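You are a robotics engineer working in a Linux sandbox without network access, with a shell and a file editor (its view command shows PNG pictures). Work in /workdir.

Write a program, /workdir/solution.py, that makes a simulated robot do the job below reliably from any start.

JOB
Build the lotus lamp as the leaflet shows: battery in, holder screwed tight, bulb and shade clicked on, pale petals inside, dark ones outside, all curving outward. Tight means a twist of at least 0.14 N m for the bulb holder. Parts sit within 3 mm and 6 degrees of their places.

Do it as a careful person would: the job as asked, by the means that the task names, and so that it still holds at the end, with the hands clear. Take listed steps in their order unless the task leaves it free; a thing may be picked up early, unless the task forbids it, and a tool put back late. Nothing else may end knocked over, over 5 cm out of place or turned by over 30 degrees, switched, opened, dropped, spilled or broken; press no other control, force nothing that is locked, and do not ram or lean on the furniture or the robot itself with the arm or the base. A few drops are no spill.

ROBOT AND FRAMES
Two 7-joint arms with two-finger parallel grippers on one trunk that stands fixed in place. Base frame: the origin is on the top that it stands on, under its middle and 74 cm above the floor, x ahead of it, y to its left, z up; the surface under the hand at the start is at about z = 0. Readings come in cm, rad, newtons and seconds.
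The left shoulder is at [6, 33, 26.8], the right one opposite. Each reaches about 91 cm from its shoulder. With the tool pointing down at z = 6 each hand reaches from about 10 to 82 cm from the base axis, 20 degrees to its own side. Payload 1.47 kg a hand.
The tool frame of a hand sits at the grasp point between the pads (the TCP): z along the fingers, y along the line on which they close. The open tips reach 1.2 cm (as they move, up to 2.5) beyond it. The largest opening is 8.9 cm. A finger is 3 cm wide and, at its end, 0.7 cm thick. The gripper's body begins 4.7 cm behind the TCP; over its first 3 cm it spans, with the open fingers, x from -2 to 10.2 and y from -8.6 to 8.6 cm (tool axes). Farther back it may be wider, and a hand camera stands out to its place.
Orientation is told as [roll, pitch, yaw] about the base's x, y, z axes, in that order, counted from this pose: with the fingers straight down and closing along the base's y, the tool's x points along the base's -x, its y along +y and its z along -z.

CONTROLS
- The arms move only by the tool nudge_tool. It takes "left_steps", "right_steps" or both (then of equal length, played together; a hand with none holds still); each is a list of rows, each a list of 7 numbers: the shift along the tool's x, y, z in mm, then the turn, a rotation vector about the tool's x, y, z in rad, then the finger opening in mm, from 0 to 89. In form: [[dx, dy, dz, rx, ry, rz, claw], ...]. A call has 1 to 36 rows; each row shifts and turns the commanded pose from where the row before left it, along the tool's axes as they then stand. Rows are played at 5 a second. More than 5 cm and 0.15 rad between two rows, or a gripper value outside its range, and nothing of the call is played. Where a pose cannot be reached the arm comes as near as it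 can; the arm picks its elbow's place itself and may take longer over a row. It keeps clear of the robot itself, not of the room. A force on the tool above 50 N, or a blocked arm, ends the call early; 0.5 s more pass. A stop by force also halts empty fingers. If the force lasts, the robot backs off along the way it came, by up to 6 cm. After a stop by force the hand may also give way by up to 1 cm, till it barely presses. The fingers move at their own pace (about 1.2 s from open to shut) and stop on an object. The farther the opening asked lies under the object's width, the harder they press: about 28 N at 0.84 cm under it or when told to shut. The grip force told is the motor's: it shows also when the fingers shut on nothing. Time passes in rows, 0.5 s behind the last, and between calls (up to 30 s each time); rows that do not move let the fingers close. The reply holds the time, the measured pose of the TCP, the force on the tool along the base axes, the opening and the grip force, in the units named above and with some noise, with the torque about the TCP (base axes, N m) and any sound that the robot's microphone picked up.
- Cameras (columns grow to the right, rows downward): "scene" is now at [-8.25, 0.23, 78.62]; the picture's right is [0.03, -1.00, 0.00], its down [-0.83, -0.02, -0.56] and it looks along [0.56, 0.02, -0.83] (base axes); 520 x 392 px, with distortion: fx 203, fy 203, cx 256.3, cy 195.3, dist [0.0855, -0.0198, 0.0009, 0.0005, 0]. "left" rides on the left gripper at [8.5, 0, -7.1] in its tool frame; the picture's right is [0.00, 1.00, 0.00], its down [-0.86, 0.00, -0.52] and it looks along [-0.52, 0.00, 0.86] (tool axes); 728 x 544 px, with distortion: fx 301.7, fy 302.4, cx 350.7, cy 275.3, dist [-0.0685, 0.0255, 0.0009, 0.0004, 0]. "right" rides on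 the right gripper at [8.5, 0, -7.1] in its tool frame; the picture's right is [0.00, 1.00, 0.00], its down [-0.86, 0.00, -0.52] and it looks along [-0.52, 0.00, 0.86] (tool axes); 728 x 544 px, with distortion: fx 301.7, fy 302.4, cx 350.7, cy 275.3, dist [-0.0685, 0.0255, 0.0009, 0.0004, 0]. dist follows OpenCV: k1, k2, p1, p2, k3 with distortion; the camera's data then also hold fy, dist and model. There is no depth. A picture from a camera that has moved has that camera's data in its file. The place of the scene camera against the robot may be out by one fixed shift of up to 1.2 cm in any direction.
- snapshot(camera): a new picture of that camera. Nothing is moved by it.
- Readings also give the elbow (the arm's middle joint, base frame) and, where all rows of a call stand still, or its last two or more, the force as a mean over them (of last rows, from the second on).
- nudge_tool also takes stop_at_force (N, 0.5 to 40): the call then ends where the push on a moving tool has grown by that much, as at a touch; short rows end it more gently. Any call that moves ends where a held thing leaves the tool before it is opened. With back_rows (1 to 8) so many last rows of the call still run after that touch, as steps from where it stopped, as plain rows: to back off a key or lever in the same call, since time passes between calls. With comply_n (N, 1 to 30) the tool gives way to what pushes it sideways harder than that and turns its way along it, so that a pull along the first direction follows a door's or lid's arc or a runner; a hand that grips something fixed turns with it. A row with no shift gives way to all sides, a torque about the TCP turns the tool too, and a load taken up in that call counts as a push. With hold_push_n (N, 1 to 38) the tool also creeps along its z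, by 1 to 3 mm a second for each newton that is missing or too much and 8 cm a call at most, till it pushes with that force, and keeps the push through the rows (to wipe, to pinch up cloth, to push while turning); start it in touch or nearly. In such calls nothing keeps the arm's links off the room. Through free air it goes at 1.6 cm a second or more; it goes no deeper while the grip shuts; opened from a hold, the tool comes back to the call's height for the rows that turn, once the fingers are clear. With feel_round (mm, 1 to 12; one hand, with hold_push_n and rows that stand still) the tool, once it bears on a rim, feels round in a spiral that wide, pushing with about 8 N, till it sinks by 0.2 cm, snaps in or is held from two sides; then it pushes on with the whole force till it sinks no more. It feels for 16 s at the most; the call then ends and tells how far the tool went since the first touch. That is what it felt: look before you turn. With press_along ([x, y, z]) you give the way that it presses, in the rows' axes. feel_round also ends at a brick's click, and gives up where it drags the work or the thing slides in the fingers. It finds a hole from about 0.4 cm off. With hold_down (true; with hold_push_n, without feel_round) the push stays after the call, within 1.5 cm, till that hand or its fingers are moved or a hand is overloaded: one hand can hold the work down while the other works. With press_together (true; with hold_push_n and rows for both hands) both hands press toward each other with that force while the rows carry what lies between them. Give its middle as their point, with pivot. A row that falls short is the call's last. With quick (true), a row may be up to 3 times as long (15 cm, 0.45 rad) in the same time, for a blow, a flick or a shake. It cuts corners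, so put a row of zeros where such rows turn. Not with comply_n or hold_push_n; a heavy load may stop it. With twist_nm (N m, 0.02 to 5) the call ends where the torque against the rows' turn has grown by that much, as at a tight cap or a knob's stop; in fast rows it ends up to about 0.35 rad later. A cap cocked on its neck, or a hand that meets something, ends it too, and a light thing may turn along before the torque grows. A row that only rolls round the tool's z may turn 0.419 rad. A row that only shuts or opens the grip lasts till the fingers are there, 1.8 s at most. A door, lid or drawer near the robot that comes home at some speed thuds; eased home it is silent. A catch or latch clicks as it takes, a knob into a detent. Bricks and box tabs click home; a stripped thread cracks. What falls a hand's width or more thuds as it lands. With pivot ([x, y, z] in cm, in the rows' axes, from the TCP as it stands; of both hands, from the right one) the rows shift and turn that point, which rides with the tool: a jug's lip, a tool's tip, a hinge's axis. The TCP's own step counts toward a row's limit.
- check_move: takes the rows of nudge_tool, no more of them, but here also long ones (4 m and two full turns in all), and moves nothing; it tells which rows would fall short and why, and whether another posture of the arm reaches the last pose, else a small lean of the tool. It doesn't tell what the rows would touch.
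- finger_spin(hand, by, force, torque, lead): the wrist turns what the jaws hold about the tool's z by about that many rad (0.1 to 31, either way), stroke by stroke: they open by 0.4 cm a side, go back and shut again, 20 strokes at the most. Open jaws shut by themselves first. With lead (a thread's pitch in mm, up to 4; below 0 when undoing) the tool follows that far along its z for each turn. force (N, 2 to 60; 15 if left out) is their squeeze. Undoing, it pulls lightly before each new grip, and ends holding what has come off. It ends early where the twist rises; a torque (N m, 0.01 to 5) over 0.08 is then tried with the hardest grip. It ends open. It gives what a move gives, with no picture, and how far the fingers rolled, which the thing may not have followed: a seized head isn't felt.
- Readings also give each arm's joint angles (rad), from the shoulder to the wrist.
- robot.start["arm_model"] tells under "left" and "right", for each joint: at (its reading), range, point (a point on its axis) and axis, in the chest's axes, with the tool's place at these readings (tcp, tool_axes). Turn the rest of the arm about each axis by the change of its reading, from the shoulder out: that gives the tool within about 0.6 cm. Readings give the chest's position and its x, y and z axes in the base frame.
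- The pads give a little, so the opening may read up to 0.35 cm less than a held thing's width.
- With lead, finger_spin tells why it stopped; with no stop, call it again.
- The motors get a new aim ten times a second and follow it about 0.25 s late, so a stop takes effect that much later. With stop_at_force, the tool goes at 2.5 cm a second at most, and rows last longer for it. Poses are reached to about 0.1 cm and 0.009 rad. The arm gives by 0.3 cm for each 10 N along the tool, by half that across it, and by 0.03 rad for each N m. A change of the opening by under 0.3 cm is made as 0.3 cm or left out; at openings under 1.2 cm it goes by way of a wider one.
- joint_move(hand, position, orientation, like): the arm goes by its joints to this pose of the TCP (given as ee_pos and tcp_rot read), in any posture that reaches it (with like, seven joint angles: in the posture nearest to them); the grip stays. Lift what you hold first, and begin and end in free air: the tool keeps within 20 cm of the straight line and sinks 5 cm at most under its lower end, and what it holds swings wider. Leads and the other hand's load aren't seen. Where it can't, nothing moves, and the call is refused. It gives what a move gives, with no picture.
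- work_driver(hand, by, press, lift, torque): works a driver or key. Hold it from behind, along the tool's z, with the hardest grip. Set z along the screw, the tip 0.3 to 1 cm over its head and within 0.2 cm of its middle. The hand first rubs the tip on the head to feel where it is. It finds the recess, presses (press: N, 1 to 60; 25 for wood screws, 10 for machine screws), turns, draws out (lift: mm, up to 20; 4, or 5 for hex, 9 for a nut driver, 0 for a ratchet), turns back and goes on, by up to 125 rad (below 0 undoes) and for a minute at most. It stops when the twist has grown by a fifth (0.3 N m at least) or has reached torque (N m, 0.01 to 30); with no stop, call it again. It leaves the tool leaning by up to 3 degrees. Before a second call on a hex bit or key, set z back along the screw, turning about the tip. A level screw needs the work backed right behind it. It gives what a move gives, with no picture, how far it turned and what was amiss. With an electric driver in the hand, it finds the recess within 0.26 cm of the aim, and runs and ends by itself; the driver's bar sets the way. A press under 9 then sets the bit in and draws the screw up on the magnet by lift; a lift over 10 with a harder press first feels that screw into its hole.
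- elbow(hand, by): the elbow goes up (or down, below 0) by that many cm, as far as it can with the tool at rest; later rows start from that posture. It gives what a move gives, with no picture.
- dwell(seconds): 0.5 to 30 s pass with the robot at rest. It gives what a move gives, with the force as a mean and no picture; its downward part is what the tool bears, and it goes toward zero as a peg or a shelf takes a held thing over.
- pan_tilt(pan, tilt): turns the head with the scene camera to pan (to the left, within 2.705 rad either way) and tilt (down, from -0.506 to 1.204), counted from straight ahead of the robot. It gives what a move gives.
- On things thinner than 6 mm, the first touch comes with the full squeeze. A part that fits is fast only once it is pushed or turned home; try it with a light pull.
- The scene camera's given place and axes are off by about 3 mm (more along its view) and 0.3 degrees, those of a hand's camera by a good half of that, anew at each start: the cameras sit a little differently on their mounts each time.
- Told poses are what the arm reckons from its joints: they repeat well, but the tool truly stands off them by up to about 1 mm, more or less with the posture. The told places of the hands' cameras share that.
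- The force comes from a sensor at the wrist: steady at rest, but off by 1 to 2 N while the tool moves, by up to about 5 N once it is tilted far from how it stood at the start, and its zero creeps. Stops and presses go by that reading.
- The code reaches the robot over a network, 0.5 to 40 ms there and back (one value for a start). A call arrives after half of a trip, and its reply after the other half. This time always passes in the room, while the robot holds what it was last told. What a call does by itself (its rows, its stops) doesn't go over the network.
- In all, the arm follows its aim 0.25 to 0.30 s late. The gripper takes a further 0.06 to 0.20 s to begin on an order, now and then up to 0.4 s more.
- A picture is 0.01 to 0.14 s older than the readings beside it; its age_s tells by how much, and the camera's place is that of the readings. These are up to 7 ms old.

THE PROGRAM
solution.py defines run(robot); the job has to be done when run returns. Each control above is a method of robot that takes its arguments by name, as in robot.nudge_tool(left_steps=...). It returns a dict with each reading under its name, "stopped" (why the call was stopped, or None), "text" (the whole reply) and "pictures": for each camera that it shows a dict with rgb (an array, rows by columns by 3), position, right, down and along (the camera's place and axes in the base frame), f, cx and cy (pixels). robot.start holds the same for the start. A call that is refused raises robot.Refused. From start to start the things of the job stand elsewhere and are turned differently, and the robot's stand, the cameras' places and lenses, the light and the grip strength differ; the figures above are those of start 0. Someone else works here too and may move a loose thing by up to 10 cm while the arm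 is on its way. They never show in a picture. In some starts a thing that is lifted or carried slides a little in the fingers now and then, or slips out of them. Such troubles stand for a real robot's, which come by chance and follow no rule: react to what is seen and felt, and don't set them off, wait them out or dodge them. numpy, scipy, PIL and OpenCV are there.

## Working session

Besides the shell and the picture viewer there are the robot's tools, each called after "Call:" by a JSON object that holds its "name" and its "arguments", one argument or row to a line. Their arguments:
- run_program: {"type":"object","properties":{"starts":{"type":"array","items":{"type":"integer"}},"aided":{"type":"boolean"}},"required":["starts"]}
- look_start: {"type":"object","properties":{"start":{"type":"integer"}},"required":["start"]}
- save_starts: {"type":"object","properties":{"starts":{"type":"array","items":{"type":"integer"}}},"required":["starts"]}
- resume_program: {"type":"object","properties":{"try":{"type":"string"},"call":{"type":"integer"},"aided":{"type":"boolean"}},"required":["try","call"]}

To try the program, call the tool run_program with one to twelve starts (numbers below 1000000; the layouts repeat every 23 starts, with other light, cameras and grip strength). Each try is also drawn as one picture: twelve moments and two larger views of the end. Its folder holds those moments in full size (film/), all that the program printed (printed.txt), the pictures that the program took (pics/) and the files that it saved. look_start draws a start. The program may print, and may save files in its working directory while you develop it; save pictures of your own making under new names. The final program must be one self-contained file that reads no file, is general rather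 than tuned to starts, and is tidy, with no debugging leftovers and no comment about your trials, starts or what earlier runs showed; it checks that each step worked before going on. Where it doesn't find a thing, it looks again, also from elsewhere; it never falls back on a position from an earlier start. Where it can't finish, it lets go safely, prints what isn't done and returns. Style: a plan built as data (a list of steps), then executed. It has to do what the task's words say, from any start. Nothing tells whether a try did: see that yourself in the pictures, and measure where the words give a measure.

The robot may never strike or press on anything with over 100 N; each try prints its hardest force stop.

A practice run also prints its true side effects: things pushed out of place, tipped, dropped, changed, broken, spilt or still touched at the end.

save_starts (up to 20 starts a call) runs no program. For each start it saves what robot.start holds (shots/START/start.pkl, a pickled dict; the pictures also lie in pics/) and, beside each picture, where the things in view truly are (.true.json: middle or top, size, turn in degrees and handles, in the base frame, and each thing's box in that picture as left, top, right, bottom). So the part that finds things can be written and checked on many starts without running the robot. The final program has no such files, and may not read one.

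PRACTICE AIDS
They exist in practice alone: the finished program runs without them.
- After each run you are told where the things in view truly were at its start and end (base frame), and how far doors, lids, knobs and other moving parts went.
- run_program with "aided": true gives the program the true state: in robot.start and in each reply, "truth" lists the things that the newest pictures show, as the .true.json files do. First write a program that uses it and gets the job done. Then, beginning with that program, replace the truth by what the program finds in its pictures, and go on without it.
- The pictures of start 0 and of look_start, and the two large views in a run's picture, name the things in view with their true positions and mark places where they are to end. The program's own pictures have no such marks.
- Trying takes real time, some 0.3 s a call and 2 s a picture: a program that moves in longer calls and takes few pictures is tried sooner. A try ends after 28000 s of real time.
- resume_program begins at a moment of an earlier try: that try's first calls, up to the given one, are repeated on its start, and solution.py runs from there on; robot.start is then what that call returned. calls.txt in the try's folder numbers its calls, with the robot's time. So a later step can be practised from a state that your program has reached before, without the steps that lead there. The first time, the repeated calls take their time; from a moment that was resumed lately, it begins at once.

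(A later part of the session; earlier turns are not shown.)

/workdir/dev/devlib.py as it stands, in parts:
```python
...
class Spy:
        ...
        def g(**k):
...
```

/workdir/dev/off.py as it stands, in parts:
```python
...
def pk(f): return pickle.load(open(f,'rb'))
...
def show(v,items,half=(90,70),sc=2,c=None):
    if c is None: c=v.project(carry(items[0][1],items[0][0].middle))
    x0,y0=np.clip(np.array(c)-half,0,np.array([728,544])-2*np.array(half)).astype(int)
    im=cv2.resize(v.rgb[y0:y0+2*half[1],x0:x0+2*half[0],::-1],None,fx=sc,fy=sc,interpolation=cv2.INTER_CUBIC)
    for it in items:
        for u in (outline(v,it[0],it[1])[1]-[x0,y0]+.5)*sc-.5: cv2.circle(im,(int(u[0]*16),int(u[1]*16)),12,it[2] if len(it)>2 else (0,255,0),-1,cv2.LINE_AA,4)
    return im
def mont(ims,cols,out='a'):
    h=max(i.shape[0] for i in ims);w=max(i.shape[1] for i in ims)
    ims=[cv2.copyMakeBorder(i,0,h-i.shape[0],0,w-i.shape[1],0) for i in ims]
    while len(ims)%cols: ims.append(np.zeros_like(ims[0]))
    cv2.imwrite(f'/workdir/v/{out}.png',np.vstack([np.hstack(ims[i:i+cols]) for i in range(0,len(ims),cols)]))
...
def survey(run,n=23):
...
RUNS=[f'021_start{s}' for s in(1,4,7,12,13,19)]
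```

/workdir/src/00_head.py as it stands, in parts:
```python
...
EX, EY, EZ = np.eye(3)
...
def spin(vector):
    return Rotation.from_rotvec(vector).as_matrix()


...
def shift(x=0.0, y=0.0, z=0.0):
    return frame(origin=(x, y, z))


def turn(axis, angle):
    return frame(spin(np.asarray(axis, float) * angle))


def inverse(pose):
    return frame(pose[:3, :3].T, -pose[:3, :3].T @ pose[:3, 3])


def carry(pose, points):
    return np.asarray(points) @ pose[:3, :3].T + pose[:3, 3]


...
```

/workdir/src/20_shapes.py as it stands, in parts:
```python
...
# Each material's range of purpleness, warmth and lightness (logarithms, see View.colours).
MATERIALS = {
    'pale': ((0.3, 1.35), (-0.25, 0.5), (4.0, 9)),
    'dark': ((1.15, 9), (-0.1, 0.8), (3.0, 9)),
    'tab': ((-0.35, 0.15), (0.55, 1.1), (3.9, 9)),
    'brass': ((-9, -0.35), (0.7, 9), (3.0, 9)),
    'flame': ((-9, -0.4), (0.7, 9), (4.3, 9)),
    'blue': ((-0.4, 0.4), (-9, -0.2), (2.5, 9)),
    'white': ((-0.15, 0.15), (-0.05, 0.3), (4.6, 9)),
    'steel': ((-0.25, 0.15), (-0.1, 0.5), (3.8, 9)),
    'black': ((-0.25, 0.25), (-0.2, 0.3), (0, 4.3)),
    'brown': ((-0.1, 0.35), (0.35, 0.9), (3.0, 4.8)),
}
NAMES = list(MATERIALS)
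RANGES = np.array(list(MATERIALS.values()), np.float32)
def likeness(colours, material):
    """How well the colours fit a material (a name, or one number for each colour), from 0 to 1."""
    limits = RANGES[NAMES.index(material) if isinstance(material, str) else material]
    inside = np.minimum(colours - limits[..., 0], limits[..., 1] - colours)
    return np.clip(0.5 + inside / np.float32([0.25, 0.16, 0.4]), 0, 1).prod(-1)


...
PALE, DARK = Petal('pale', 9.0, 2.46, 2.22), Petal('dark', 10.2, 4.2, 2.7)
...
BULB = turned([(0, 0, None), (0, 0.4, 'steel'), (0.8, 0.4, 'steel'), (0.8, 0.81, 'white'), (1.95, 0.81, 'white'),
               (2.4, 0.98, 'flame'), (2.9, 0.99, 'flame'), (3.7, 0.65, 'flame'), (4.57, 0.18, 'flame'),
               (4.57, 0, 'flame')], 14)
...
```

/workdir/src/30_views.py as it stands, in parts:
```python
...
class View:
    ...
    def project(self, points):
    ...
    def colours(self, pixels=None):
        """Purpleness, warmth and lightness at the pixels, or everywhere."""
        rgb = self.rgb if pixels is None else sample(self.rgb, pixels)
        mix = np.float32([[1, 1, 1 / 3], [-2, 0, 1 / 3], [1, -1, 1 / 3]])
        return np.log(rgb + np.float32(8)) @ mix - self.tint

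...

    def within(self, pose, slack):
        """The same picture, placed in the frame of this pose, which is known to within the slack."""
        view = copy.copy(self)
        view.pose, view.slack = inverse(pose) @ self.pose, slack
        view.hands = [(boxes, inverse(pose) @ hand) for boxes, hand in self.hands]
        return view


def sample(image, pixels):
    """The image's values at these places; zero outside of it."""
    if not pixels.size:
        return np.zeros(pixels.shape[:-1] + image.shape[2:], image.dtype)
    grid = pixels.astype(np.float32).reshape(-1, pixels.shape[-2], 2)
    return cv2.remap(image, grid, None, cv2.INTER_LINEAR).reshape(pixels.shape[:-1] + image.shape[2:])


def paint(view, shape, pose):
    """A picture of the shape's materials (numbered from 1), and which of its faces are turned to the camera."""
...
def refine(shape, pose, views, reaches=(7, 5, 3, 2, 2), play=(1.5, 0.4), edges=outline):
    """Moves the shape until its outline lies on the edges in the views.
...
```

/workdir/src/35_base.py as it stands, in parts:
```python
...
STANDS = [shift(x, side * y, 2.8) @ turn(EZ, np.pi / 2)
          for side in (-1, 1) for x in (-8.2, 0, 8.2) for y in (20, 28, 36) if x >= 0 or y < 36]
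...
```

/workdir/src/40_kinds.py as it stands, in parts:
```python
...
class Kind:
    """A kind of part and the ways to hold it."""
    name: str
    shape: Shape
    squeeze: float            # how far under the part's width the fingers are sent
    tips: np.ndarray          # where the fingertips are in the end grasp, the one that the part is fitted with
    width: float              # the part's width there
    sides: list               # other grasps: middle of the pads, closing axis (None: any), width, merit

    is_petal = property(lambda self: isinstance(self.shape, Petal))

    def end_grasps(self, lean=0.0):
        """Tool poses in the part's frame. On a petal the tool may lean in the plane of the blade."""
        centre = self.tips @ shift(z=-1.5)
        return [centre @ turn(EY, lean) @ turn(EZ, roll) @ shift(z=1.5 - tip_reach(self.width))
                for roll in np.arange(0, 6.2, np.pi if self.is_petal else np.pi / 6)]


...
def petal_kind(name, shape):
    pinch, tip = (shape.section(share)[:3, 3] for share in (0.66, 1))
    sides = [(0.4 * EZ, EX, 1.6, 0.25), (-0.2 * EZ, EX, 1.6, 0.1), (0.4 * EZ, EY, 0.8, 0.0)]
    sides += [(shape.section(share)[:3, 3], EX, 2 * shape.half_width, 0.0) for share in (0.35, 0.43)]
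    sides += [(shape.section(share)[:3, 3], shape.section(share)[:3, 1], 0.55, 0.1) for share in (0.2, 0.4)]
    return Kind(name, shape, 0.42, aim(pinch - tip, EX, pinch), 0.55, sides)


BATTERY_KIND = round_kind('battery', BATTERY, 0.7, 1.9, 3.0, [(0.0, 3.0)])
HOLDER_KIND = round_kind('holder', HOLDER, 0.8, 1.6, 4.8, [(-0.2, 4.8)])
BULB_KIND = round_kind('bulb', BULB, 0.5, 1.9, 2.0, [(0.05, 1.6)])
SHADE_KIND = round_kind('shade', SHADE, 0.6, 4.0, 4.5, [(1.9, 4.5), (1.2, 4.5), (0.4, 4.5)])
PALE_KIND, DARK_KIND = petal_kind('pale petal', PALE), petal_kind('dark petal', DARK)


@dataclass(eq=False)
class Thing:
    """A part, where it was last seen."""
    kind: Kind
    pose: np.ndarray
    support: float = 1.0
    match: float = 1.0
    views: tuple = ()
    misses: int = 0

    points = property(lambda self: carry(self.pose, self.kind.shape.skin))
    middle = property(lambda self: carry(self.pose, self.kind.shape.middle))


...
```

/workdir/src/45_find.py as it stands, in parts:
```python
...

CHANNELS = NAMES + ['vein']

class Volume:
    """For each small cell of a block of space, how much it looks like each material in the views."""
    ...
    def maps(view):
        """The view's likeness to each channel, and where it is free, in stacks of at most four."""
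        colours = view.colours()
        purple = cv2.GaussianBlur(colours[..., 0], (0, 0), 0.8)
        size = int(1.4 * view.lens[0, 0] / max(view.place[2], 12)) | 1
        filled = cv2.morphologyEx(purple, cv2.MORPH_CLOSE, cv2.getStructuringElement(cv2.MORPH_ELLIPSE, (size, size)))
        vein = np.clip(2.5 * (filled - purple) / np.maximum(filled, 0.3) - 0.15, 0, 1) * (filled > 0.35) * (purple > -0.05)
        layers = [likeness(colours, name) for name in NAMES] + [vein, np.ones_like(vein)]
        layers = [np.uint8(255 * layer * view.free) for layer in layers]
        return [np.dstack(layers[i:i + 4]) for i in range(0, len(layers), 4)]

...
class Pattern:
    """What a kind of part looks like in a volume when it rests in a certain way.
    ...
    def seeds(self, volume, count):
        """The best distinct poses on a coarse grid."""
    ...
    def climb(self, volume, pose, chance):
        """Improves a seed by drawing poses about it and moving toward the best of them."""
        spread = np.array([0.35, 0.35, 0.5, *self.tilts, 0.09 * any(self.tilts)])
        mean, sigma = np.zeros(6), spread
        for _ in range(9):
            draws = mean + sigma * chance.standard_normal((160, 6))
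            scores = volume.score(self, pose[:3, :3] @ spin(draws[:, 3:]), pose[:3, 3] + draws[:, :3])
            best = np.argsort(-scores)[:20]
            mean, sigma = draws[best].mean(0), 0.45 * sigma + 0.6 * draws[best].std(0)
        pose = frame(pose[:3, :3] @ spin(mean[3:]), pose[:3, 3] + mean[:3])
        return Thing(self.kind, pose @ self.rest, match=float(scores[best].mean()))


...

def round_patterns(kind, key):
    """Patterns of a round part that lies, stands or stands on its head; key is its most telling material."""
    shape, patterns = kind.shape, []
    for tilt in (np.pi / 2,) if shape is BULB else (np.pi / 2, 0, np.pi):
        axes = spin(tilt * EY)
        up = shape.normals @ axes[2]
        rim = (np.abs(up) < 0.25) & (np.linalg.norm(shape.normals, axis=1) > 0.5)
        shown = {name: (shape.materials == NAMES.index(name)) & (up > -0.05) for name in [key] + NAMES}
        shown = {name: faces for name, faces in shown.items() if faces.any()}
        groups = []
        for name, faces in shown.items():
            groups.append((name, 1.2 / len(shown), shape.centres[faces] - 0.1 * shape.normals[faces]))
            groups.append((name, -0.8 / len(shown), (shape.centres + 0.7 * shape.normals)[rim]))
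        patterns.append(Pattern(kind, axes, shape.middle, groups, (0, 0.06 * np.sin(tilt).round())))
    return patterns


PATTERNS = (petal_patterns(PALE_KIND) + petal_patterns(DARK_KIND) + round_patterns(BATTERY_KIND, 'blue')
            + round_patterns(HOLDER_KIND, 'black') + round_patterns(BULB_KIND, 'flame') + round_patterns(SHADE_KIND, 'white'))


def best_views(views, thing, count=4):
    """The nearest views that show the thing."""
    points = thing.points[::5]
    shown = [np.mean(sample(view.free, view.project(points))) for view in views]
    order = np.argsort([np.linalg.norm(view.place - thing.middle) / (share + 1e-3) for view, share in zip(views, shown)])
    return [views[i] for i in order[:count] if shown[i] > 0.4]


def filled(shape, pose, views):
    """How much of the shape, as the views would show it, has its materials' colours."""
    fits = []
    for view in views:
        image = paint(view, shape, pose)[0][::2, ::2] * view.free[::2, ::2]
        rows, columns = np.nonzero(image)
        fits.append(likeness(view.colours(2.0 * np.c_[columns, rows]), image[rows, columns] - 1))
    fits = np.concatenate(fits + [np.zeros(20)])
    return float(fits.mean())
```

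```bash
cd /workdir && python3 - <<'E'
import re
p='src/20_shapes.py';s=open(p).read()
a=s.index("MATERIALS = {");b=s.index("NAMES = list")
s=s[:a]+'''MATERIALS = {
    'pale': ((0.3, 0.98), (-0.15, 0.4), (4.2, 9)),
    'dark': ((0.9, 9), (0.0, 0.7), (3.0, 9)),
    'tab': ((-0.4, 0.05), (0.54, 1.15), (3.8, 9)),
    'brass': ((-9, -0.28), (0.25, 9), (3.0, 9)),
    'flame': ((-9, -0.28), (0.35, 1.25), (4.45, 9)),
    'blue': ((-0.15, 0.35), (-9, 0.08), (3.0, 4.9)),
    'white': ((-0.22, 0.14), (-0.15, 0.31), (4.95, 9)),
    'steel': ((-0.22, 0.14), (-0.15, 0.33), (4.25, 9)),
    'black': ((-0.3, 0.16), (-0.15, 0.6), (0, 4.3)),
}
'''+s[b:]
open(p,'w').write(s)
p='src/30_views.py';s=open(p).read()
s=s.replace('''    def within(self, pose, slack):''','''    def behind(self, things):
        """The same picture without what these things hide."""
        view, mask = copy.copy(self), np.zeros_like(self.free)
        for thing in things:
            if ((thing.points - self.place) @ self.pose[:3, 2]).min() > 1:
                mask |= paint(self, thing.kind.shape, thing.pose)[0]
        mask = cv2.dilate(mask, np.ones((3, 3))) == 0
        view.free, view.framed = self.free * mask, self.framed * mask
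        return view

    def within(self, pose, slack):''')
open(p,'w').write(s)
p='src/45_find.py';s=open(p).read()
a=s.index("def best_views")
s=s[:a]+'''def best_views(views, thing, count=4):
    """The nearest views that show the thing."""
    points = thing.points[::5]
    shown = [np.mean(sample(view.free, view.project(points))) for view in views]
    order = np.argsort([np.linalg.norm(view.place - thing.middle) / (share + 1e-3) for view, share in zip(views, shown)])
    return [views[i] for i in order if shown[i] > 0.3][:count]


def filled(thing, views):
    """The share of the thing that the views show, and how much of that has its materials' colours."""
    fits, area = [np.zeros(5)], 1
    for view in views:
        image = paint(view, thing.kind.shape, thing.pose)[0][::2, ::2]
        rows, columns = np.nonzero(image * view.free[::2, ::2])
        fits.append(likeness(view.colours(2.0 * np.c_[columns, rows]), image[rows, columns] - 1))
        area += np.count_nonzero(image)
    fits = np.concatenate(fits)
    return len(fits) / area, float(fits.mean())


def settle(thing, views, reaches=(7, 5, 3, 2, 2), play=(1.5, 0.4)):
    """The thing, moved onto its outline in the views."""
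    upright = abs(thing.pose[2, 2]) > 0.98 and not thing.kind.is_petal
    play = (*[play[0]] * 3, 0.02, 0.02, 0.02) if upright else play
    pose, support = refine(thing.kind.shape, thing.pose, views, reaches, play)
    return Thing(thing.kind, pose, support, thing.match)


def overlap(a, b):
    """The share of a that lies under or over b, and by how much b is higher there."""
    ours, theirs = a.points, b.points
    gap, nearest = cKDTree(theirs[:, :2]).query(ours[:, :2], distance_upper_bound=0.4)
    near = np.isfinite(gap)
    return near.mean(), np.mean(theirs[nearest[near], 2] - ours[near, 2]) if near.any() else 0.0


def covering(thing, others):
    """The things that lie on this one."""
    pairs = [(other, *overlap(thing, other)) for other in others
             if other is not thing and np.linalg.norm((other.middle - thing.middle)[:2]) < 13]
    return [other for other, share, rise in pairs if share > 0.02 and 0 < rise < 4]


def standing_petals(views, base):
    """The petals that stand in the stands."""
    found = []
    for stand, kind, angle in itertools.product(STANDS, (PALE_KIND, DARK_KIND), (0, np.pi)):
        thing = Thing(kind, base @ stand @ turn(EZ, angle) @ shift(z=-1.95))
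        near = best_views(views, thing, 5)
        if len(near) > 1 and filled(thing, near)[1] > 0.62:
            fit = settle(thing, near, (5, 3, 2, 2), (0.2, 0.06))
            if fit.support > 0.42 and filled(fit, near)[1] > 0.7:
                found.append(fit)
    return found


def detect(views, base, low, high, kinds, fitted):
    """The loose parts of these kinds that the views show between two corners."""
    views = [view.behind(fitted) for view in views]
    found = [thing for thing in standing_petals(views, base) if thing.kind in kinds]
    views = [view.behind(found) for view in views]
    volume, chance = Volume(views, low, high), np.random.default_rng(0)
    for kind in kinds:
        guesses = [pattern.climb(volume, seed, chance) for pattern in PATTERNS if pattern.kind is kind
                   for seed in pattern.seeds(volume, 16 if kind.is_petal else 4)]
        print(kind.name, [(g.middle.round(1).tolist(), round(g.match, 2)) for g in sorted(guesses, key=lambda g: -g.match)][:6])
    return found


'''
open(p,'w').write(s)
E
cd dev; cat > t_find.py <<'E'
from off import *
KINDS={k.name:k for k in (SHADE_KIND,BULB_KIND,HOLDER_KIND,BATTERY_KIND,PALE_KIND,DARK_KIND)}
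def terr(th,tr):
    c=[(np.linalg.norm(th.middle-t['centre']),t) for t in tr if th.kind.name.split()[0] in t['name']]
    if not c: return ''
    d,t=min(c,key=lambda x:x[0]);return f"err {d:.2f} tilt {np.degrees(np.arccos(th.pose[2,2])):.0f}/{t.get('tilt')}" if d<2.5 else ''
if __name__=='__main__':
  lab=pk('lab.pk')
  for r in [RUNS[int(a)] for a in sys.argv[1:]]:
    base,vs,tr=survey(r);t=time.time();print(r,[(n,carry(T,KINDS[n].shape.middle).round(1).tolist()) for n,T,s in lab[r][:4]])
    f=detect(vs[6:],base,base[:2,3]+(-23,-54),base[:2,3]+(25,54),list(KINDS.values())[:4]+[],[]);print(time.time()-t)
    print([(x.kind.name,round(x.support,2),terr(x,tr)) for x in standing_petals(vs[6:],base)])
E
python3 t_find.py 0 1 2 3 4 5
```

```text
021_start1 [('shade', [58.0, 27.1, 3.2]), ('bulb', [57.1, 6.3, 1.9]), ('holder', [30.4, -35.5, 2.9]), ('battery', [48.4, -42.4, 1.3])]
shade [([57.9, 27.1, 3.3], 0.92), ([27.1, -7.0, 3.5], 0.92), ([58.1, 27.2, 3.2], 0.9), ([26.8, -6.8, 3.1], 0.88), ([59.0, 26.9, 2.8], 0.88), ([26.6, -17.0, 1.6], 0.82)]
bulb [([57.2, 6.6, 1.7], 0.81), ([56.4, 6.7, 2.2], 0.67), ([58.0, 6.1, 2.2], 0.55), ([55.2, 5.5, 2.1], 0.52)]
holder [([30.5, -35.4, 3.2], 0.86), ([30.5, -35.5, 3.4], 0.62), ([30.4, -35.5, 3.3], 0.62), ([30.4, -35.3, 3.4], 0.61), ([32.0, -34.1, 5.0], 0.6), ([30.4, -35.4, 6.1], 0.58)]
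battery [([48.3, -42.8, 1.5], 0.7), ([48.3, -42.8, 1.6], 0.7), ([48.5, -42.7, 1.6], 0.66), ([48.5, -42.7, 1.6], 0.65), ([48.4, -40.3, 2.6], 0.39), ([48.4, -40.3, 2.6], 0.39)]
8.78538727760315
[('dark petal', 0.55, 'err 0.31 tilt 1/2')]
021_start4 [('shade', [49.4, 12.2, 3.2]), ('bulb', [59.5, -4.0, 2.0]), ('holder', [62.9, -24.5, 3.2]), ('battery', [37.3, -34.0, 2.6])]
shade [([27.0, -6.7, 3.4], 0.93), ([26.5, -7.1, 3.2], 0.93), ([49.9, 12.3, 3.7], 0.89), ([49.9, 12.3, 3.6], 0.85), ([26.4, -17.0, 1.8], 0.82), ([48.8, 12.5, 3.3], 0.77)]
bulb [([59.5, -4.0, 2.1], 0.98), ([62.1, -2.6, 2.4], 0.73), ([63.8, -26.5, 2.9], 0.68), ([65.2, -28.0, 1.4], 0.63)]
holder [([63.0, -24.5, 2.8], 0.64), ([62.6, -24.4, 3.8], 0.53), ([62.8, -24.4, 3.0], 0.5), ([63.1, -24.6, 1.8], 0.5), ([47.4, 1.4, 4.1], 0.43), ([41.9, 7.4, 2.1], 0.34)]
battery [([37.4, -34.0, 2.5], 0.62), ([37.4, -34.0, 2.7], 0.62), ([37.7, -33.7, 1.2], 0.43), ([37.7, -33.7, 1.1], 0.43), ([37.3, -34.2, 2.0], 0.39), ([37.3, -34.2, 2.1], 0.39)]
8.735683917999268
[('dark petal', 0.69, 'err 0.19 tilt 1/2')]
021_start7 [('shade', [62.2, 5.8, 3.0]), ('bulb', [43.0, 10.6, 1.9]), ('holder', [57.3, -37.9, 3.1]), ('battery', [57.1, -27.4, 2.5])]
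shade [([62.5, 5.6, 2.9], 1.0), ([26.8, -12.0, 3.3], 0.93), ([62.5, 5.6, 2.7], 0.93), ([27.2, -12.0, 3.4], 0.92), ([61.5, 5.6, 1.6], 0.77), ([63.2, 5.6, 3.0], 0.77)]
bulb [([43.1, 10.7, 2.0], 0.9), ([43.2, 10.7, 2.1], 0.87), ([42.4, 11.5, 2.1], 0.57), ([43.6, 9.6, 2.2], 0.55)]
holder [([57.2, -38.0, 3.2], 0.75), ([57.1, -37.5, 4.0], 0.58), ([57.0, -37.7, 3.9], 0.57), ([56.8, -37.9, 4.1], 0.56), ([57.4, -38.0, 6.0], 0.53), ([56.9, -38.3, 4.4], 0.49)]
battery [([57.1, -27.4, 2.8], 0.57), ([57.1, -27.4, 2.7], 0.57), ([57.4, -27.5, 2.1], 0.41), ([57.1, -27.5, 1.4], 0.41), ([57.3, -27.4, 2.0], 0.4), ([57.3, -27.5, 1.4], 0.37)]
8.341426134109497
[('dark petal', 0.69, 'err 0.13 tilt 1/2'), ('dark petal', 0.68, 'err 0.17 tilt 1/2'), ('dark petal', 0.63, 'err 0.13 tilt 1/2')]
021_start12 [('shade', [60.8, 33.9, 3.1]), ('bulb', [59.9, 1.9, 2.0]), ('holder', [61.3, -25.3, 3.1]), ('battery', [40.7, -32.9, 2.6])]
shade [([26.8, -7.1, 3.4], 0.92), ([27.0, -6.8, 3.4], 0.91), ([61.2, 33.4, 4.3], 0.87), ([26.5, -17.1, 1.7], 0.82), ([61.7, 34.0, 2.5], 0.79), ([60.0, 33.2, 2.6], 0.78)]
bulb [([59.9, 1.8, 2.0], 0.95), ([62.7, -26.3, 3.5], 0.76), ([64.1, -23.0, -0.0], 0.72), ([63.3, -24.7, 2.1], 0.66)]
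holder [([61.3, -25.3, 2.8], 0.74), ([60.9, -25.6, 4.1], 0.55), ([61.1, -25.4, 2.7], 0.54), ([60.9, -24.9, 3.9], 0.52), ([61.3, -25.3, 6.2], 0.52), ([61.2, -26.0, 4.7], 0.46)]
battery [([40.8, -32.8, 2.6], 0.6), ([40.7, -32.8, 2.7], 0.6), ([41.0, -32.6, 1.5], 0.44), ([41.1, -32.7, 1.0], 0.41), ([41.2, -32.7, 1.0], 0.4), ([40.9, -32.5, 1.5], 0.38)]
8.294488668441772
[('dark petal', 0.64, 'err 0.12 tilt 1/2')]
021_start13 [('shade', [61.9, 31.1, 3.1]), ('bulb', [56.8, 50.1, 1.2]), ('holder', [48.2, -12.2, 3.0]), ('battery', [58.0, 4.5, 2.7])]
shade [([27.0, -7.0, 3.7], 0.95), ([60.7, 49.3, 4.9], 0.93), ([26.5, -7.0, 3.2], 0.92), ([60.7, 49.7, 5.2], 0.89), ([26.4, -16.9, 1.7], 0.8), ([62.8, 31.8, 2.8], 0.74)]
bulb [([54.4, 49.5, 1.9], 0.65), ([55.1, 51.0, 1.1], 0.64), ([55.3, 48.5, 1.6], 0.64), ([57.9, 50.8, 1.0], 0.62)]
holder [([48.2, -12.2, 3.1], 0.76), ([47.6, -12.2, 4.5], 0.47), ([47.7, -13.9, 4.7], 0.45), ([48.8, -10.3, 4.6], 0.44), ([48.9, -11.7, 4.7], 0.43), ([41.9, 7.2, 2.2], 0.33)]
battery [([58.1, 4.5, 2.7], 0.54), ([58.1, 4.5, 2.8], 0.54), ([58.1, 4.5, 2.4], 0.4), ([58.1, 4.5, 2.4], 0.4), ([58.1, 4.4, 2.6], 0.39), ([57.7, 4.3, 1.2], 0.37)]
8.106782913208008
[('dark petal', 0.71, 'err 0.22 tilt 1/2'), ('dark petal', 0.61, 'err 0.20 tilt 1/2')]
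021_start19 [('shade', [57.6, 7.1, 3.1]), ('bulb', [36.8, 35.5, 1.8]), ('holder', [31.6, -32.7, 3.2]), ('battery', [34.0, -47.2, 1.6])]
shade [([26.7, -12.1, 3.4], 0.95), ([26.9, -11.8, 3.4], 0.9), ([26.4, -22.1, 1.8], 0.82), ([57.6, 7.0, 3.3], 0.81), ([57.5, 7.0, 2.6], 0.81), ([61.7, 40.6, 2.3], 0.78)]
bulb [([36.8, 35.4, 1.9], 0.99), ([37.1, 35.1, 2.4], 0.85), ([36.4, 35.6, 1.3], 0.78), ([38.8, 35.6, 2.2], 0.59)]
holder [([31.6, -32.7, 3.3], 0.86), ([31.7, -32.7, 3.6], 0.59), ([31.8, -32.5, 4.0], 0.58), ([33.0, -33.7, 5.0], 0.55), ([31.7, -32.6, 6.4], 0.54), ([31.8, -31.1, 4.9], 0.5)]
battery [([34.1, -47.8, 1.8], 0.69), ([34.2, -47.5, 2.3], 0.65), ([34.4, -47.4, 1.8], 0.63), ([34.3, -47.5, 2.4], 0.62), ([32.6, -45.3, 2.4], 0.34), ([36.3, -45.4, -0.2], 0.34)]
8.914838075637817
[]
```

```bash
cd /workdir && python3 - <<'E'
p='src/45_find.py';s=open(p).read()
s=s.replace("CHANNELS = NAMES + ['vein']","CHANNELS = NAMES + ['vein', 'bright']")
s=s.replace('''        layers = [likeness(colours, name) for name in NAMES] + [vein, np.ones_like(vein)]
''','''        light = cv2.GaussianBlur(colours[..., 2], (0, 0), 1.5)
        light -= cv2.morphologyEx(light, cv2.MORPH_OPEN, np.ones((4 * size + 1,) * 2))
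        bright = likeness(colours, 'steel') * np.clip(6 * light - 0.3, 0, 1)
        layers = [likeness(colours, name) for name in NAMES] + [vein, bright, np.ones_like(vein)]
''')
a=s.index("def round_patterns");b=s.index("PATTERNS = ")
s=s[:a]+'''def round_patterns(kind, key):
    """Patterns of a round part that lies, stands or stands on its head; key is its most telling material."""
    shape, patterns = kind.shape, []
    for tilt in (np.pi / 2,) if shape is BULB else (np.pi / 2, 0, np.pi):
        axes = spin(tilt * EY)
        up = shape.normals @ axes[2]
        rim = (np.abs(up) < 0.25) & (np.linalg.norm(shape.normals, axis=1) > 0.5)
        groups = []
        for name in [key] + [name for name in NAMES if name != key]:
            faces, weight = (shape.materials == NAMES.index(name)) & (up > -0.05), 0.8 if name == key else 0.4
            if faces.any():
                channel = 'bright' if name == 'white' else name
                groups.append((channel, weight, shape.centres[faces] - 0.1 * shape.normals[faces]))
                groups.append((channel, -0.7 * weight, (shape.centres + 0.7 * shape.normals)[rim]))
        patterns.append(Pattern(kind, axes, shape.middle, groups, (0, 0.06 * np.sin(tilt).round())))
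    return patterns


'''+s[b:]
a=s.index("def detect")
s=s[:a]+'''def plausible(thing, base):
    """Whether the thing rests above the table and before the leaflet."""
    x, y, z = carry(inverse(base), thing.points).T
    in_leaflet = (x + 15.2 + 0.577 * z < -0.8) & (np.abs(y) < 21)
    return -0.7 < z.min() < 6 and not in_leaflet.any()


def detect(views, base, low, high, kinds, fitted):
    """The loose parts of these kinds that the views show between two corners."""
    views = [view.behind(fitted) for view in views]
    found = [thing for thing in standing_petals(views, base) if thing.kind in kinds]
    views = [view.behind(found) for view in views]
    volume, chance = Volume(views, low, high), np.random.default_rng(0)
    for kind in kinds:
        guesses = [pattern.climb(volume, seed, chance) for pattern in PATTERNS if pattern.kind is kind
                   for seed in pattern.seeds(volume, 16 if kind.is_petal else 5)]
        guesses = sorted((guess for guess in guesses if plausible(guess, base)), key=lambda guess: -guess.match)
        for g in guesses[:40 if kind.is_petal else 6]:
            near = best_views(views, g)
            f = settle(g, near); f.fill = filled(f, near); found.append(f)
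    return found


'''
open(p,'w').write(s)
E
cd dev; cat > t_f2.py <<'E'
from t_find import *
lab=pk('lab.pk')
for r in [RUNS[int(a)] for a in sys.argv[2:]]:
    base,vs,tr=survey(r);t=time.time();L=[Thing(KINDS[n],T) for n,T,s in lab[r]]
    ks=list(KINDS.values());ks=ks[:4] if sys.argv[1]=='r' else ks[4:]
    f=detect(vs[6:],base,base[:2,3]+(-23,-54),base[:2,3]+(25,54),ks,[]);print(r,time.time()-t)
    for k in ks:
        def tag(x):
            c=[i for i,l in enumerate(L) if l.kind is k and np.linalg.norm(l.middle-x.middle)<.5 and l.pose[:3,2]@x.pose[:3,2]>.97 and (not k.is_petal or l.pose[:3,1]@x.pose[:3,1]>.9)]
            n=[i for i,l in enumerate(L) if l.kind is k and np.linalg.norm(l.middle-x.middle)<2]
            return f'*{c[0]}' if c else f'~{n[0]}' if n else f'{x.middle[:2].round()}'
        print(k.name,' | '.join(f'{tag(x)} {x.match:.2f} s{x.support:.2f} f{x.fill[1]:.2f}' for x in f if x.kind is k and hasattr(x,'fill')))
E
python3 t_f2.py r 0 1 2 3 4 5; python3 t_f2.py p 1 5
```

```text
021_start1 9.29467511177063
shade *0 0.61 s0.51 f0.83 | *0 0.61 s0.51 f0.83 | ~0 0.60 s0.41 f0.82 | [59. 27.] 0.55 s0.21 f0.84 | ~0 0.52 s0.13 f0.72 | ~0 0.50 s0.14 f0.72
bulb *1 1.10 s0.39 f0.75 | *1 0.99 s0.37 f0.74 | *1 0.78 s0.38 f0.72 | ~1 0.57 s0.16 f0.37 | ~1 0.55 s0.18 f0.40
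holder *2 0.76 s0.68 f0.88 | ~2 0.54 s0.32 f0.45 | ~2 0.53 s0.32 f0.45 | ~2 0.52 s0.20 f0.44 | ~2 0.51 s0.21 f0.43 | ~2 0.46 s0.18 f0.41
battery *3 0.79 s0.51 f0.94 | ~3 0.78 s0.52 f0.94 | *3 0.78 s0.51 f0.94 | ~3 0.77 s0.51 f0.94 | ~3 0.65 s0.13 f0.68 | [ 48. -40.] 0.34 s0.11 f0.67
021_start4 9.362242460250854
shade *0 0.67 s0.71 f0.87 | *0 0.65 s0.71 f0.87 | ~0 0.64 s0.45 f0.84 | ~0 0.64 s0.43 f0.85 | ~0 0.53 s0.21 f0.78 | ~0 0.51 s0.23 f0.80
bulb *1 1.32 s0.74 f0.77 | [ 64. -26.] 0.84 s0.18 f0.45 | [ 64. -26.] 0.83 s0.18 f0.49 | [ 65. -22.] 0.81 s0.17 f0.46 | [ 64. -23.] 0.79 s0.13 f0.45
holder *2 0.55 s0.56 f0.64 | ~2 0.48 s0.19 f0.32 | ~2 0.47 s0.19 f0.39 | [42.  2.] 0.40 s0.24 f0.35 | [42.  3.] 0.39 s0.23 f0.36 | [ 61. -23.] 0.34 s0.07 f0.21
battery *3 0.53 s0.63 f0.83 | ~3 0.52 s0.64 f0.84 | ~3 0.43 s0.15 f0.28 | ~3 0.43 s0.11 f0.30 | ~3 0.42 s0.12 f0.31 | ~3 0.41 s0.11 f0.29
021_start7 8.725627899169922
shade *0 0.67 s0.56 f0.86 | ~0 0.60 s0.35 f0.83 | *0 0.59 s0.55 f0.86 | ~0 0.50 s0.14 f0.77
bulb *1 1.30 s0.75 f0.84 | *1 0.91 s0.76 f0.84 | *1 0.90 s0.76 f0.84 | ~1 0.71 s0.25 f0.49 | [ 58. -38.] 0.65 s0.18 f0.39
holder *2 0.65 s0.59 f0.70 | ~2 0.46 s0.20 f0.34 | ~2 0.46 s0.26 f0.32 | ~2 0.45 s0.23 f0.32 | [39. -2.] 0.33 s0.20 f0.40
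battery *3 0.46 s0.52 f0.83 | ~3 0.46 s0.52 f0.83
021_start12 8.585197687149048
shade ~0 0.53 s0.35 f0.87 | [60. 33.] 0.52 s0.21 f0.67 | ~0 0.48 s0.16 f0.77
bulb *1 1.32 s0.68 f0.82 | [ 63. -26.] 0.95 s0.17 f0.56 | [ 63. -25.] 0.87 s0.18 f0.51 | [ 63. -25.] 0.85 s0.15 f0.53 | [ 62. -26.] 0.80 s0.26 f0.50
holder *2 0.65 s0.61 f0.69 | [39.  3.] 0.37 s0.18 f0.41
battery *3 0.50 s0.56 f0.81 | ~3 0.50 s0.55 f0.81 | ~3 0.44 s0.13 f0.25 | ~3 0.44 s0.12 f0.23
021_start13 10.073859214782715
shade *0 0.60 s0.50 f0.83 | ~0 0.51 s0.12 f0.76 | ~0 0.51 s0.20 f0.78 | [61. 30.] 0.49 s0.13 f0.69 | ~0 0.49 s0.13 f0.68 | ~0 0.45 s0.21 f0.81
bulb *1 1.18 s0.64 f0.86 | *1 1.14 s0.64 f0.86 | ~1 0.90 s0.14 f0.69 | ~1 0.87 s0.22 f0.52 | ~1 0.74 s0.32 f0.85
holder *2 0.64 s0.61 f0.82 | [ 47. -14.] 0.39 s0.18 f0.38 | [42.  3.] 0.39 s0.24 f0.36 | ~2 0.37 s0.17 f0.43 | [ 49. -11.] 0.36 s0.20 f0.42
battery *3 0.44 s0.50 f0.78 | ~3 0.44 s0.50 f0.79
021_start19 8.894201040267944
shade *0 0.52 s0.56 f0.71 | ~0 0.51 s0.22 f0.70 | ~0 0.51 s0.49 f0.72 | ~0 0.50 s0.23 f0.70
bulb *1 1.37 s0.77 f0.87 | *1 1.17 s0.78 f0.87 | *1 0.95 s0.78 f0.87 | ~1 0.73 s0.26 f0.56 | ~1 0.70 s0.26 f0.47
holder *2 0.76 s0.63 f0.86 | [ 33. -32.] 0.49 s0.14 f0.29 | [ 33. -33.] 0.49 s0.15 f0.32 | [ 32. -31.] 0.45 s0.22 f0.42 | [ 31. -31.] 0.40 s0.22 f0.37
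battery ~3 0.82 s0.47 f0.89 | *3 0.82 s0.47 f0.89 | ~3 0.79 s0.47 f0.89 | *3 0.74 s0.47 f0.89 | ~3 0.73 s0.47 f0.89 | ~3 0.39 s0.17 f0.64
021_start4 9.602184772491455
pale petal *10 1.45 s0.82 f0.90 | *8 1.45 s0.88 f0.91 | ~10 1.43 s0.60 f0.87 | ~8 1.42 s0.63 f0.89 | *6 1.40 s0.85 f0.94 | *7 1.40 s0.82 f0.90 | *9 1.38 s0.86 f0.94 | ~6 1.37 s0.63 f0.90 | *4 1.36 s0.76 f0.92 | ~7 1.35 s0.62 f0.88 | ~9 1.34 s0.67 f0.91 | ~4 1.31 s0.52 f0.90 | *11 1.30 s0.84 f0.93 | *5 1.30 s0.78 f0.90 | ~5 1.25 s0.60 f0.88 | ~11 1.22 s0.47 f0.87 | ~11 0.93 s0.56 f0.83 | ~9 0.91 s0.57 f0.79 | ~10 0.91 s0.56 f0.76 | ~11 0.91 s0.38 f0.81 | ~8 0.90 s0.55 f0.78 | ~10 0.90 s0.46 f0.75 | ~9 0.89 s0.49 f0.78 | ~8 0.89 s0.45 f0.76 | ~6 0.87 s0.57 f0.78 | ~7 0.86 s0.59 f0.78 | [27. 34.] 0.86 s0.26 f0.19 | ~5 0.84 s0.52 f0.79 | ~7 0.83 s0.45 f0.75 | ~5 0.83 s0.45 f0.79 | ~6 0.81 s0.40 f0.77 | ~4 0.79 s0.53 f0.77
dark petal *15 1.53 s0.82 f0.85 | [27. 35.] 1.50 s0.84 f0.84 | *14 1.49 s0.77 f0.85 | *16 1.46 s0.78 f0.85 | *13 1.44 s0.85 f0.84 | ~16 1.43 s0.64 f0.84 | ~14 1.41 s0.61 f0.84 | ~15 1.40 s0.52 f0.81 | *12 1.37 s0.66 f0.89 | *15 1.36 s0.80 f0.86 | [27. 35.] 1.31 s0.48 f0.79 | ~12 1.31 s0.55 f0.85 | [27. 38.] 1.19 s0.41 f0.68 | ~14 1.17 s0.61 f0.84 | [55. 22.] 1.13 s0.70 f0.88 | [27. 37.] 1.13 s0.34 f0.66 | ~16 1.06 s0.54 f0.79 | ~14 1.04 s0.57 f0.77 | ~14 1.01 s0.53 f0.76 | ~16 1.01 s0.60 f0.79 | [55. 22.] 1.01 s0.48 f0.86 | ~13 0.97 s0.53 f0.74 | ~12 0.96 s0.50 f0.76 | ~12 0.95 s0.47 f0.77 | ~13 0.94 s0.41 f0.73 | [53. 23.] 0.87 s0.14 f0.76 | [54. 22.] 0.83 s0.42 f0.78 | [37. 13.] 0.77 s0.38 f0.72
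021_start19 9.348416328430176
pale petal *4 1.40 s0.90 f0.91 | *9 1.39 s0.89 f0.92 | *10 1.38 s0.89 f0.91 | *7 1.37 s0.82 f0.90 | *5 1.36 s0.87 f0.91 | ~10 1.33 s0.66 f0.88 | ~4 1.32 s0.65 f0.86 | ~9 1.32 s0.53 f0.89 | ~5 1.31 s0.69 f0.89 | ~7 1.31 s0.61 f0.88 | *6 1.29 s0.75 f0.92 | ~6 1.25 s0.63 f0.91 | *8 1.12 s0.57 f0.85 | ~8 1.12 s0.50 f0.87 | ~5 0.91 s0.50 f0.75 | ~4 0.86 s0.46 f0.72 | ~5 0.86 s0.59 f0.76 | [27. 29.] 0.86 s0.32 f0.21 | ~4 0.84 s0.56 f0.77 | ~9 0.84 s0.56 f0.78 | ~10 0.83 s0.48 f0.76 | [27. 29.] 0.83 s0.24 f0.22 | ~9 0.83 s0.41 f0.76 | [57. 37.] 0.82 s0.25 f0.17 | [ 45. -35.] 0.82 s0.30 f0.78 | [41. 25.] 0.81 s0.27 f0.19 | [59. -4.] 0.81 s0.25 f0.18 | ~8 0.81 s0.34 f0.77 | [40. 25.] 0.81 s0.20 f0.20 | ~10 0.79 s0.56 f0.77 | ~7 0.78 s0.55 f0.77 | [59. -5.] 0.76 s0.21 f0.18
dark petal *13 1.50 s0.81 f0.87 | *17 1.49 s0.85 f0.84 | *15 1.49 s0.84 f0.87 | *14 1.48 s0.81 f0.87 | [56. 26.] 1.47 s0.84 f0.86 | *16 1.46 s0.86 f0.86 | *11 1.45 s0.78 f0.84 | ~13 1.44 s0.50 f0.83 | *12 1.44 s0.83 f0.85 | ~16 1.39 s0.55 f0.84 | ~11 1.38 s0.65 f0.84 | ~15 1.38 s0.53 f0.84 | ~14 1.38 s0.57 f0.85 | [56. 26.] 1.37 s0.58 f0.86 | ~17 1.36 s0.45 f0.80 | ~12 1.31 s0.47 f0.82 | ~16 1.01 s0.58 f0.77 | ~15 1.00 s0.54 f0.76 | [57. 27.] 1.00 s0.49 f0.74 | [57. 27.] 0.99 s0.59 f0.78 | ~13 0.99 s0.57 f0.77 | ~11 0.99 s0.53 f0.74 | ~16 0.99 s0.47 f0.76 | ~15 0.98 s0.48 f0.77 | ~13 0.97 s0.46 f0.76 | ~14 0.96 s0.55 f0.77 | ~17 0.96 s0.56 f0.75 | ~11 0.95 s0.52 f0.75 | ~14 0.95 s0.48 f0.77 | ~14 0.91 s0.55 f0.77 | ~14 0.87 s0.48 f0.77
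```

```bash
cd /workdir && python3 - <<'E'
p='src/45_find.py';s=open(p).read()
a=s.index("def settle");b=s.index("def overlap")
s=s[:a]+'''def settle(thing, views, reaches=(7, 5, 3, 2, 2), play=(1.5, 0.4)):
    """The thing, moved onto its outline in the views."""
    place, tilt, roll = play[0], play[1], play[1]
    if not thing.kind.is_petal:
        tilt, roll = 0.02 if abs(thing.pose[2, 2]) > 0.98 else tilt, 0.01
    return Thing(thing.kind, *refine(thing.kind.shape, thing.pose, views, reaches, (place, place, place, tilt, tilt, roll)))


'''+s[b:]
a=s.index("def detect")
s=s[:a]+'''def alike(a, b):
    """Whether two things are guesses at the same part."""
    parallel = not a.kind.is_petal or abs(a.pose[:3, 2] @ b.pose[:3, 2]) > 0.7
    return a.kind is b.kind and parallel and np.linalg.norm(a.middle - b.middle) < 2


def confirm(guesses, views, base):
    """The best fit from these guesses at one part; None if the views don't bear it out."""
    near = best_views(views, guesses[0])
    share, fill = filled(guesses[0], near)
    if len(near) < 2 or share < 0.25 or fill < 0.4:
        return None
    fit = settle(max((settle(guess, near) for guess in guesses), key=lambda thing: thing.support), near, (5, 3, 2))
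    good = fit.support > (0.42 if fit.kind.is_petal else 0.3) and filled(fit, near)[1] > 0.58
    return fit if good and plausible(fit, base) else None


def detect(views, base, low, high, kinds, fitted, known=()):
    """The loose parts of these kinds that the views show between two corners; the known ones are tried too."""
    views = [view.behind(fitted) for view in views]
    found = standing_petals(views, base)
    rest = [view.behind(found) for view in views]
    volume, chance = Volume(rest, low, high), np.random.default_rng(0)
    for kind in sorted(kinds, key=lambda kind: not kind.is_petal):
        seeds = sorted((pattern.climb(volume, seed, chance) for pattern in PATTERNS if pattern.kind is kind
                        for seed in pattern.seeds(volume, 14 if kind.is_petal else 6)), key=lambda seed: -seed.support)
        guesses = [seed for seed in seeds if seed.support > (0.6 if kind.is_petal else 0.3) and plausible(seed, base)]
        guesses += [thing for thing in known if thing.kind is kind]
        fits = []
        while guesses:
            rivals = [guess for guess in guesses if alike(guess, guesses[0])]
            guesses = [guess for guess in guesses if guess not in rivals]
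            rivals = rivals[:2 if kind.is_petal else 4] + [rival for rival in rivals[2:] if rival in known]
            if not kind.is_petal:
                centre = shift(*kind.shape.middle)
                rivals += [Thing(kind, rival.pose @ centre @ turn(EX, np.pi) @ inverse(centre)) for rival in rivals
                           if abs(rival.pose[2, 2]) < 0.5]
            fit = confirm(rivals, rest, base)
            if fit:
                fits.append(fit)
                rest = [view.behind([fit]) for view in rest] if kind.is_petal else rest
        found += sorted(fits, key=lambda fit: -fit.support)[:kind.count]
    for thing in found:
        if thing.kind is BATTERY_KIND and thing.pose[2, 2] < -0.9:
            thing.pose = thing.pose @ shift(z=3.4) @ turn(EX, np.pi)
    return found


'''
s=s.replace("return Thing(self.kind, pose @ self.rest, match=float(scores[best].mean()))","return Thing(self.kind, pose @ self.rest, float(scores[best].mean()))")
s=s.replace("return -0.7 < z.min() < 6 and not in_leaflet.any()","return z.min() > -0.7 and not in_leaflet.any()")
open(p,'w').write(s)
p='src/40_kinds.py';s=open(p).read()
s=s.replace('''    match: float = 1.0
    views: tuple = ()
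    misses: int = 0
''','')
s=s.replace('''    is_petal = property(lambda self: isinstance(self.shape, Petal))
''','''    is_petal = property(lambda self: isinstance(self.shape, Petal))
    count = property(lambda self: 8 if self.is_petal else 1)
''')
s=s.replace('''petal_kind('dark petal', DARK)
''','''petal_kind('dark petal', DARK)
KINDS = [BATTERY_KIND, HOLDER_KIND, BULB_KIND, SHADE_KIND, PALE_KIND, DARK_KIND]
''')
s=s.replace('"""A part, where it was last seen."""','"""A part, where it was last seen, and how well the pictures bore that out."""')
open(p,'w').write(s)
E
cd dev; sed -i 's/^KINDS=/KD=/' t_find.py; cat > t_f2.py <<'E'
from t_find import *
ims=[];out={}
for r in [RUNS[int(a)] for a in sys.argv[1:]]:
    base,vs,tr=survey(r);t=time.time()
    f=detect(vs[6:],base,base[:2,3]+(-23,-54),base[:2,3]+(25,54),KINDS,[]);print(r,round(time.time()-t,1),[sum(x.kind is k for x in f) for k in KINDS])
    print(' | '.join(f'{x.kind.name[:4]} s{x.support:.2f} {terr(x,tr)[4:8]}'+(' COV'+str([c.kind.name[:4] for c in covering(x,f)]) if covering(x,f) else '') for x in f))
    out[r]=(base,[(x.kind.name,x.pose,x.support) for x in f])
    pickle.dump(out[r],open(f'/workdir/runs/{r}/found.pk','wb'))
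E
python3 t_f2.py 0 1 2 & python3 t_f2.py 3 4 5; wait
```

```text
021_start12 17.0 [1, 1, 1, 1, 8, 8]
dark s0.64 0.12 | pale s0.89 0.10 | pale s0.88 0.13 | pale s0.88 0.04 COV['pale'] | pale s0.87 0.08 | pale s0.87 0.11 | pale s0.86 0.10 | pale s0.82 0.11 | pale s0.76 0.29 | dark s0.82  | dark s0.81 0.14 | dark s0.80 0.05 | dark s0.79 0.09 | dark s0.75 0.08 | dark s0.74 0.11 COV['dark'] | dark s0.63 0.10 | batt s0.55 0.04 | hold s0.61  | bulb s0.67  | shad s0.35 
021_start13 17.8 [1, 1, 1, 1, 8, 8]
dark s0.71 0.22 | dark s0.61 0.20 | pale s0.89 0.07 | pale s0.87 0.19 | pale s0.87 0.15 | pale s0.85 0.17 | pale s0.84 0.21 | pale s0.83 0.27 | pale s0.80 0.21 | pale s0.77 0.10 COV['pale'] | dark s0.84 0.15 | dark s0.81  | dark s0.80 0.20 | dark s0.79 0.18 | dark s0.72 0.13 | dark s0.72 0.13 COV['dark'] | batt s0.45 0.13 | hold s0.60  | bulb s0.64  | shad s0.51 
021_start19 19.0 [1, 1, 1, 1, 7, 8]
pale s0.90 0.26 | pale s0.90 0.24 | pale s0.89 0.20 | pale s0.87 0.24 | pale s0.83 0.21 COV['pale'] | pale s0.81 0.19 | pale s0.76 0.22 COV['pale'] | dark s0.86 0.12 | dark s0.85 0.07 | dark s0.84  | dark s0.83 0.03 | dark s0.83 0.13 | dark s0.82 0.11 | dark s0.81 0.11 | dark s0.78 0.10 COV['shad'] | batt s0.47 0.15 | hold s0.63  | bulb s0.78  | shad s0.62  COV['dark']
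021_start1 17.4 [1, 1, 1, 1, 8, 8]
dark s0.55 0.31 | pale s0.92 0.24 | pale s0.90 0.27 | pale s0.89 0.17 | pale s0.88 0.26 | pale s0.88 0.27 | pale s0.84 0.17 | pale s0.84 0.25 | pale s0.72 0.32 | dark s0.79 0.43 | dark s0.77 0.31 | dark s0.77 0.43 | dark s0.77 0.33 | dark s0.70  | dark s0.65 0.42 | dark s0.62 0.35 COV['dark'] | batt s0.52 0.23 | hold s0.68  | bulb s0.40  | shad s0.65  COV['dark']
021_start4 19.4 [1, 1, 1, 1, 8, 8]
dark s0.69 0.19 | pale s0.88 0.21 | pale s0.88 0.20 COV['pale', 'pale'] | pale s0.86 0.21 | pale s0.84 0.19 | pale s0.84 0.10 | pale s0.82 0.10 | pale s0.81 0.26 COV['pale'] | pale s0.76 0.27 | dark s0.85 0.15 | dark s0.84  | dark s0.82 0.15 | dark s0.80 0.11 COV['dark'] | dark s0.78 0.18 | dark s0.77 0.16 | dark s0.67 0.12 | batt s0.63 0.12 | hold s0.57  | bulb s0.74  | shad s0.71 
021_start7 18.0 [1, 1, 1, 1, 8, 8]
dark s0.69 0.13 | dark s0.68 0.17 COV['dark'] | dark s0.63 0.13 | pale s0.88 0.08 | pale s0.87 0.08 | pale s0.86 0.10 | pale s0.84 0.07 | pale s0.84 0.17 | pale s0.83 0.11 | pale s0.80 0.18 | pale s0.80 0.30 | dark s0.87 0.13 COV['dark'] | dark s0.83 0.26 | dark s0.79  | dark s0.78 0.11 | dark s0.77 0.15 | batt s0.52 0.20 | hold s0.59  | bulb s0.76  | shad s0.55 
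```

```bash
cd /workdir/dev; cat > t_ov.py <<'E'
from t_find import *
ims=[]
for r,c in (('021_start19',(58.5,-10.2,1.5)),('021_start19',(57.6,7,3)),('021_start12',(60.8,33.9,3)),('021_start1',(55,27,3)),('021_start7',(38,17,4)),('021_start4',(55.5,21.8,3))):
    base,vs,tr=survey(r);f=[Thing(KD[n],T,s) for n,T,s in pk(f'/workdir/runs/{r}/found.pk')[1]];c=np.array(c)
    for v in best_views(vs[6:],Thing(SHADE_KIND,shift(*c-(0,0,3))),2): ims.append(show(v,[(x.kind.shape,x.pose) for x in f if np.linalg.norm(x.middle-c)<14],(120,100),1.5,v.project(c)))
mont(ims,4)
base,vs,tr=survey('021_start1');f=[Thing(KD[n],T,s) for n,T,s in pk(f'/workdir/runs/021_start1/found.pk')[1]]
for x in f:
    c=[t for t in tr if np.linalg.norm(x.middle-t['centre'])<1]
    if c: print(x.kind.name,x.middle,x.middle-c[0]['centre'],x.pose[2,1].round(1))
print(base[:3,3])
E
python3 t_ov.py
```

```text
dark petal [49.86 30.18  7.15] [-0.24  0.18  0.05] -0.0
pale petal [ 58.73 -31.64   1.43] [0.23 0.06 0.03] 1.0
pale petal [ 52.58 -10.24   1.51] [0.18 0.16 0.11] 1.0
pale petal [ 27.23 -25.27   0.9 ] [ 0.13  0.03 -0.1 ] 0.9
pale petal [ 47.74 -22.15   1.49] [0.24 0.05 0.09] 1.0
pale petal [ 38.58 -10.66   1.54] [0.18 0.14 0.14] 1.0
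pale petal [ 47.67 -30.4    1.39] [ 0.17  0.   -0.01] 1.0
pale petal [ 63.02 -19.92   1.49] [0.22 0.08 0.09] 0.9
pale petal [62.05 -5.55  1.64] [0.15 0.15 0.24] 1.0
dark petal [30.63 32.73  1.62] [-0.37  0.23  0.02] -0.9
dark petal [31.2  20.33  3.37] [-0.2   0.23 -0.03] -0.8
dark petal [31.67 44.87  1.03] [-0.33  0.27 -0.07] -1.0
dark petal [39.44 26.28  2.19] [-0.26  0.18 -0.11] -0.8
dark petal [48.42 41.84  1.97] [-0.28  0.14  0.27] -0.9
dark petal [41.98 45.69  1.19] [-0.22  0.19  0.19] -1.0
battery [ 48.37 -42.38   1.34] [ 0.17  0.02 -0.16] 0.0
[44.18  2.08 -0.04]
```

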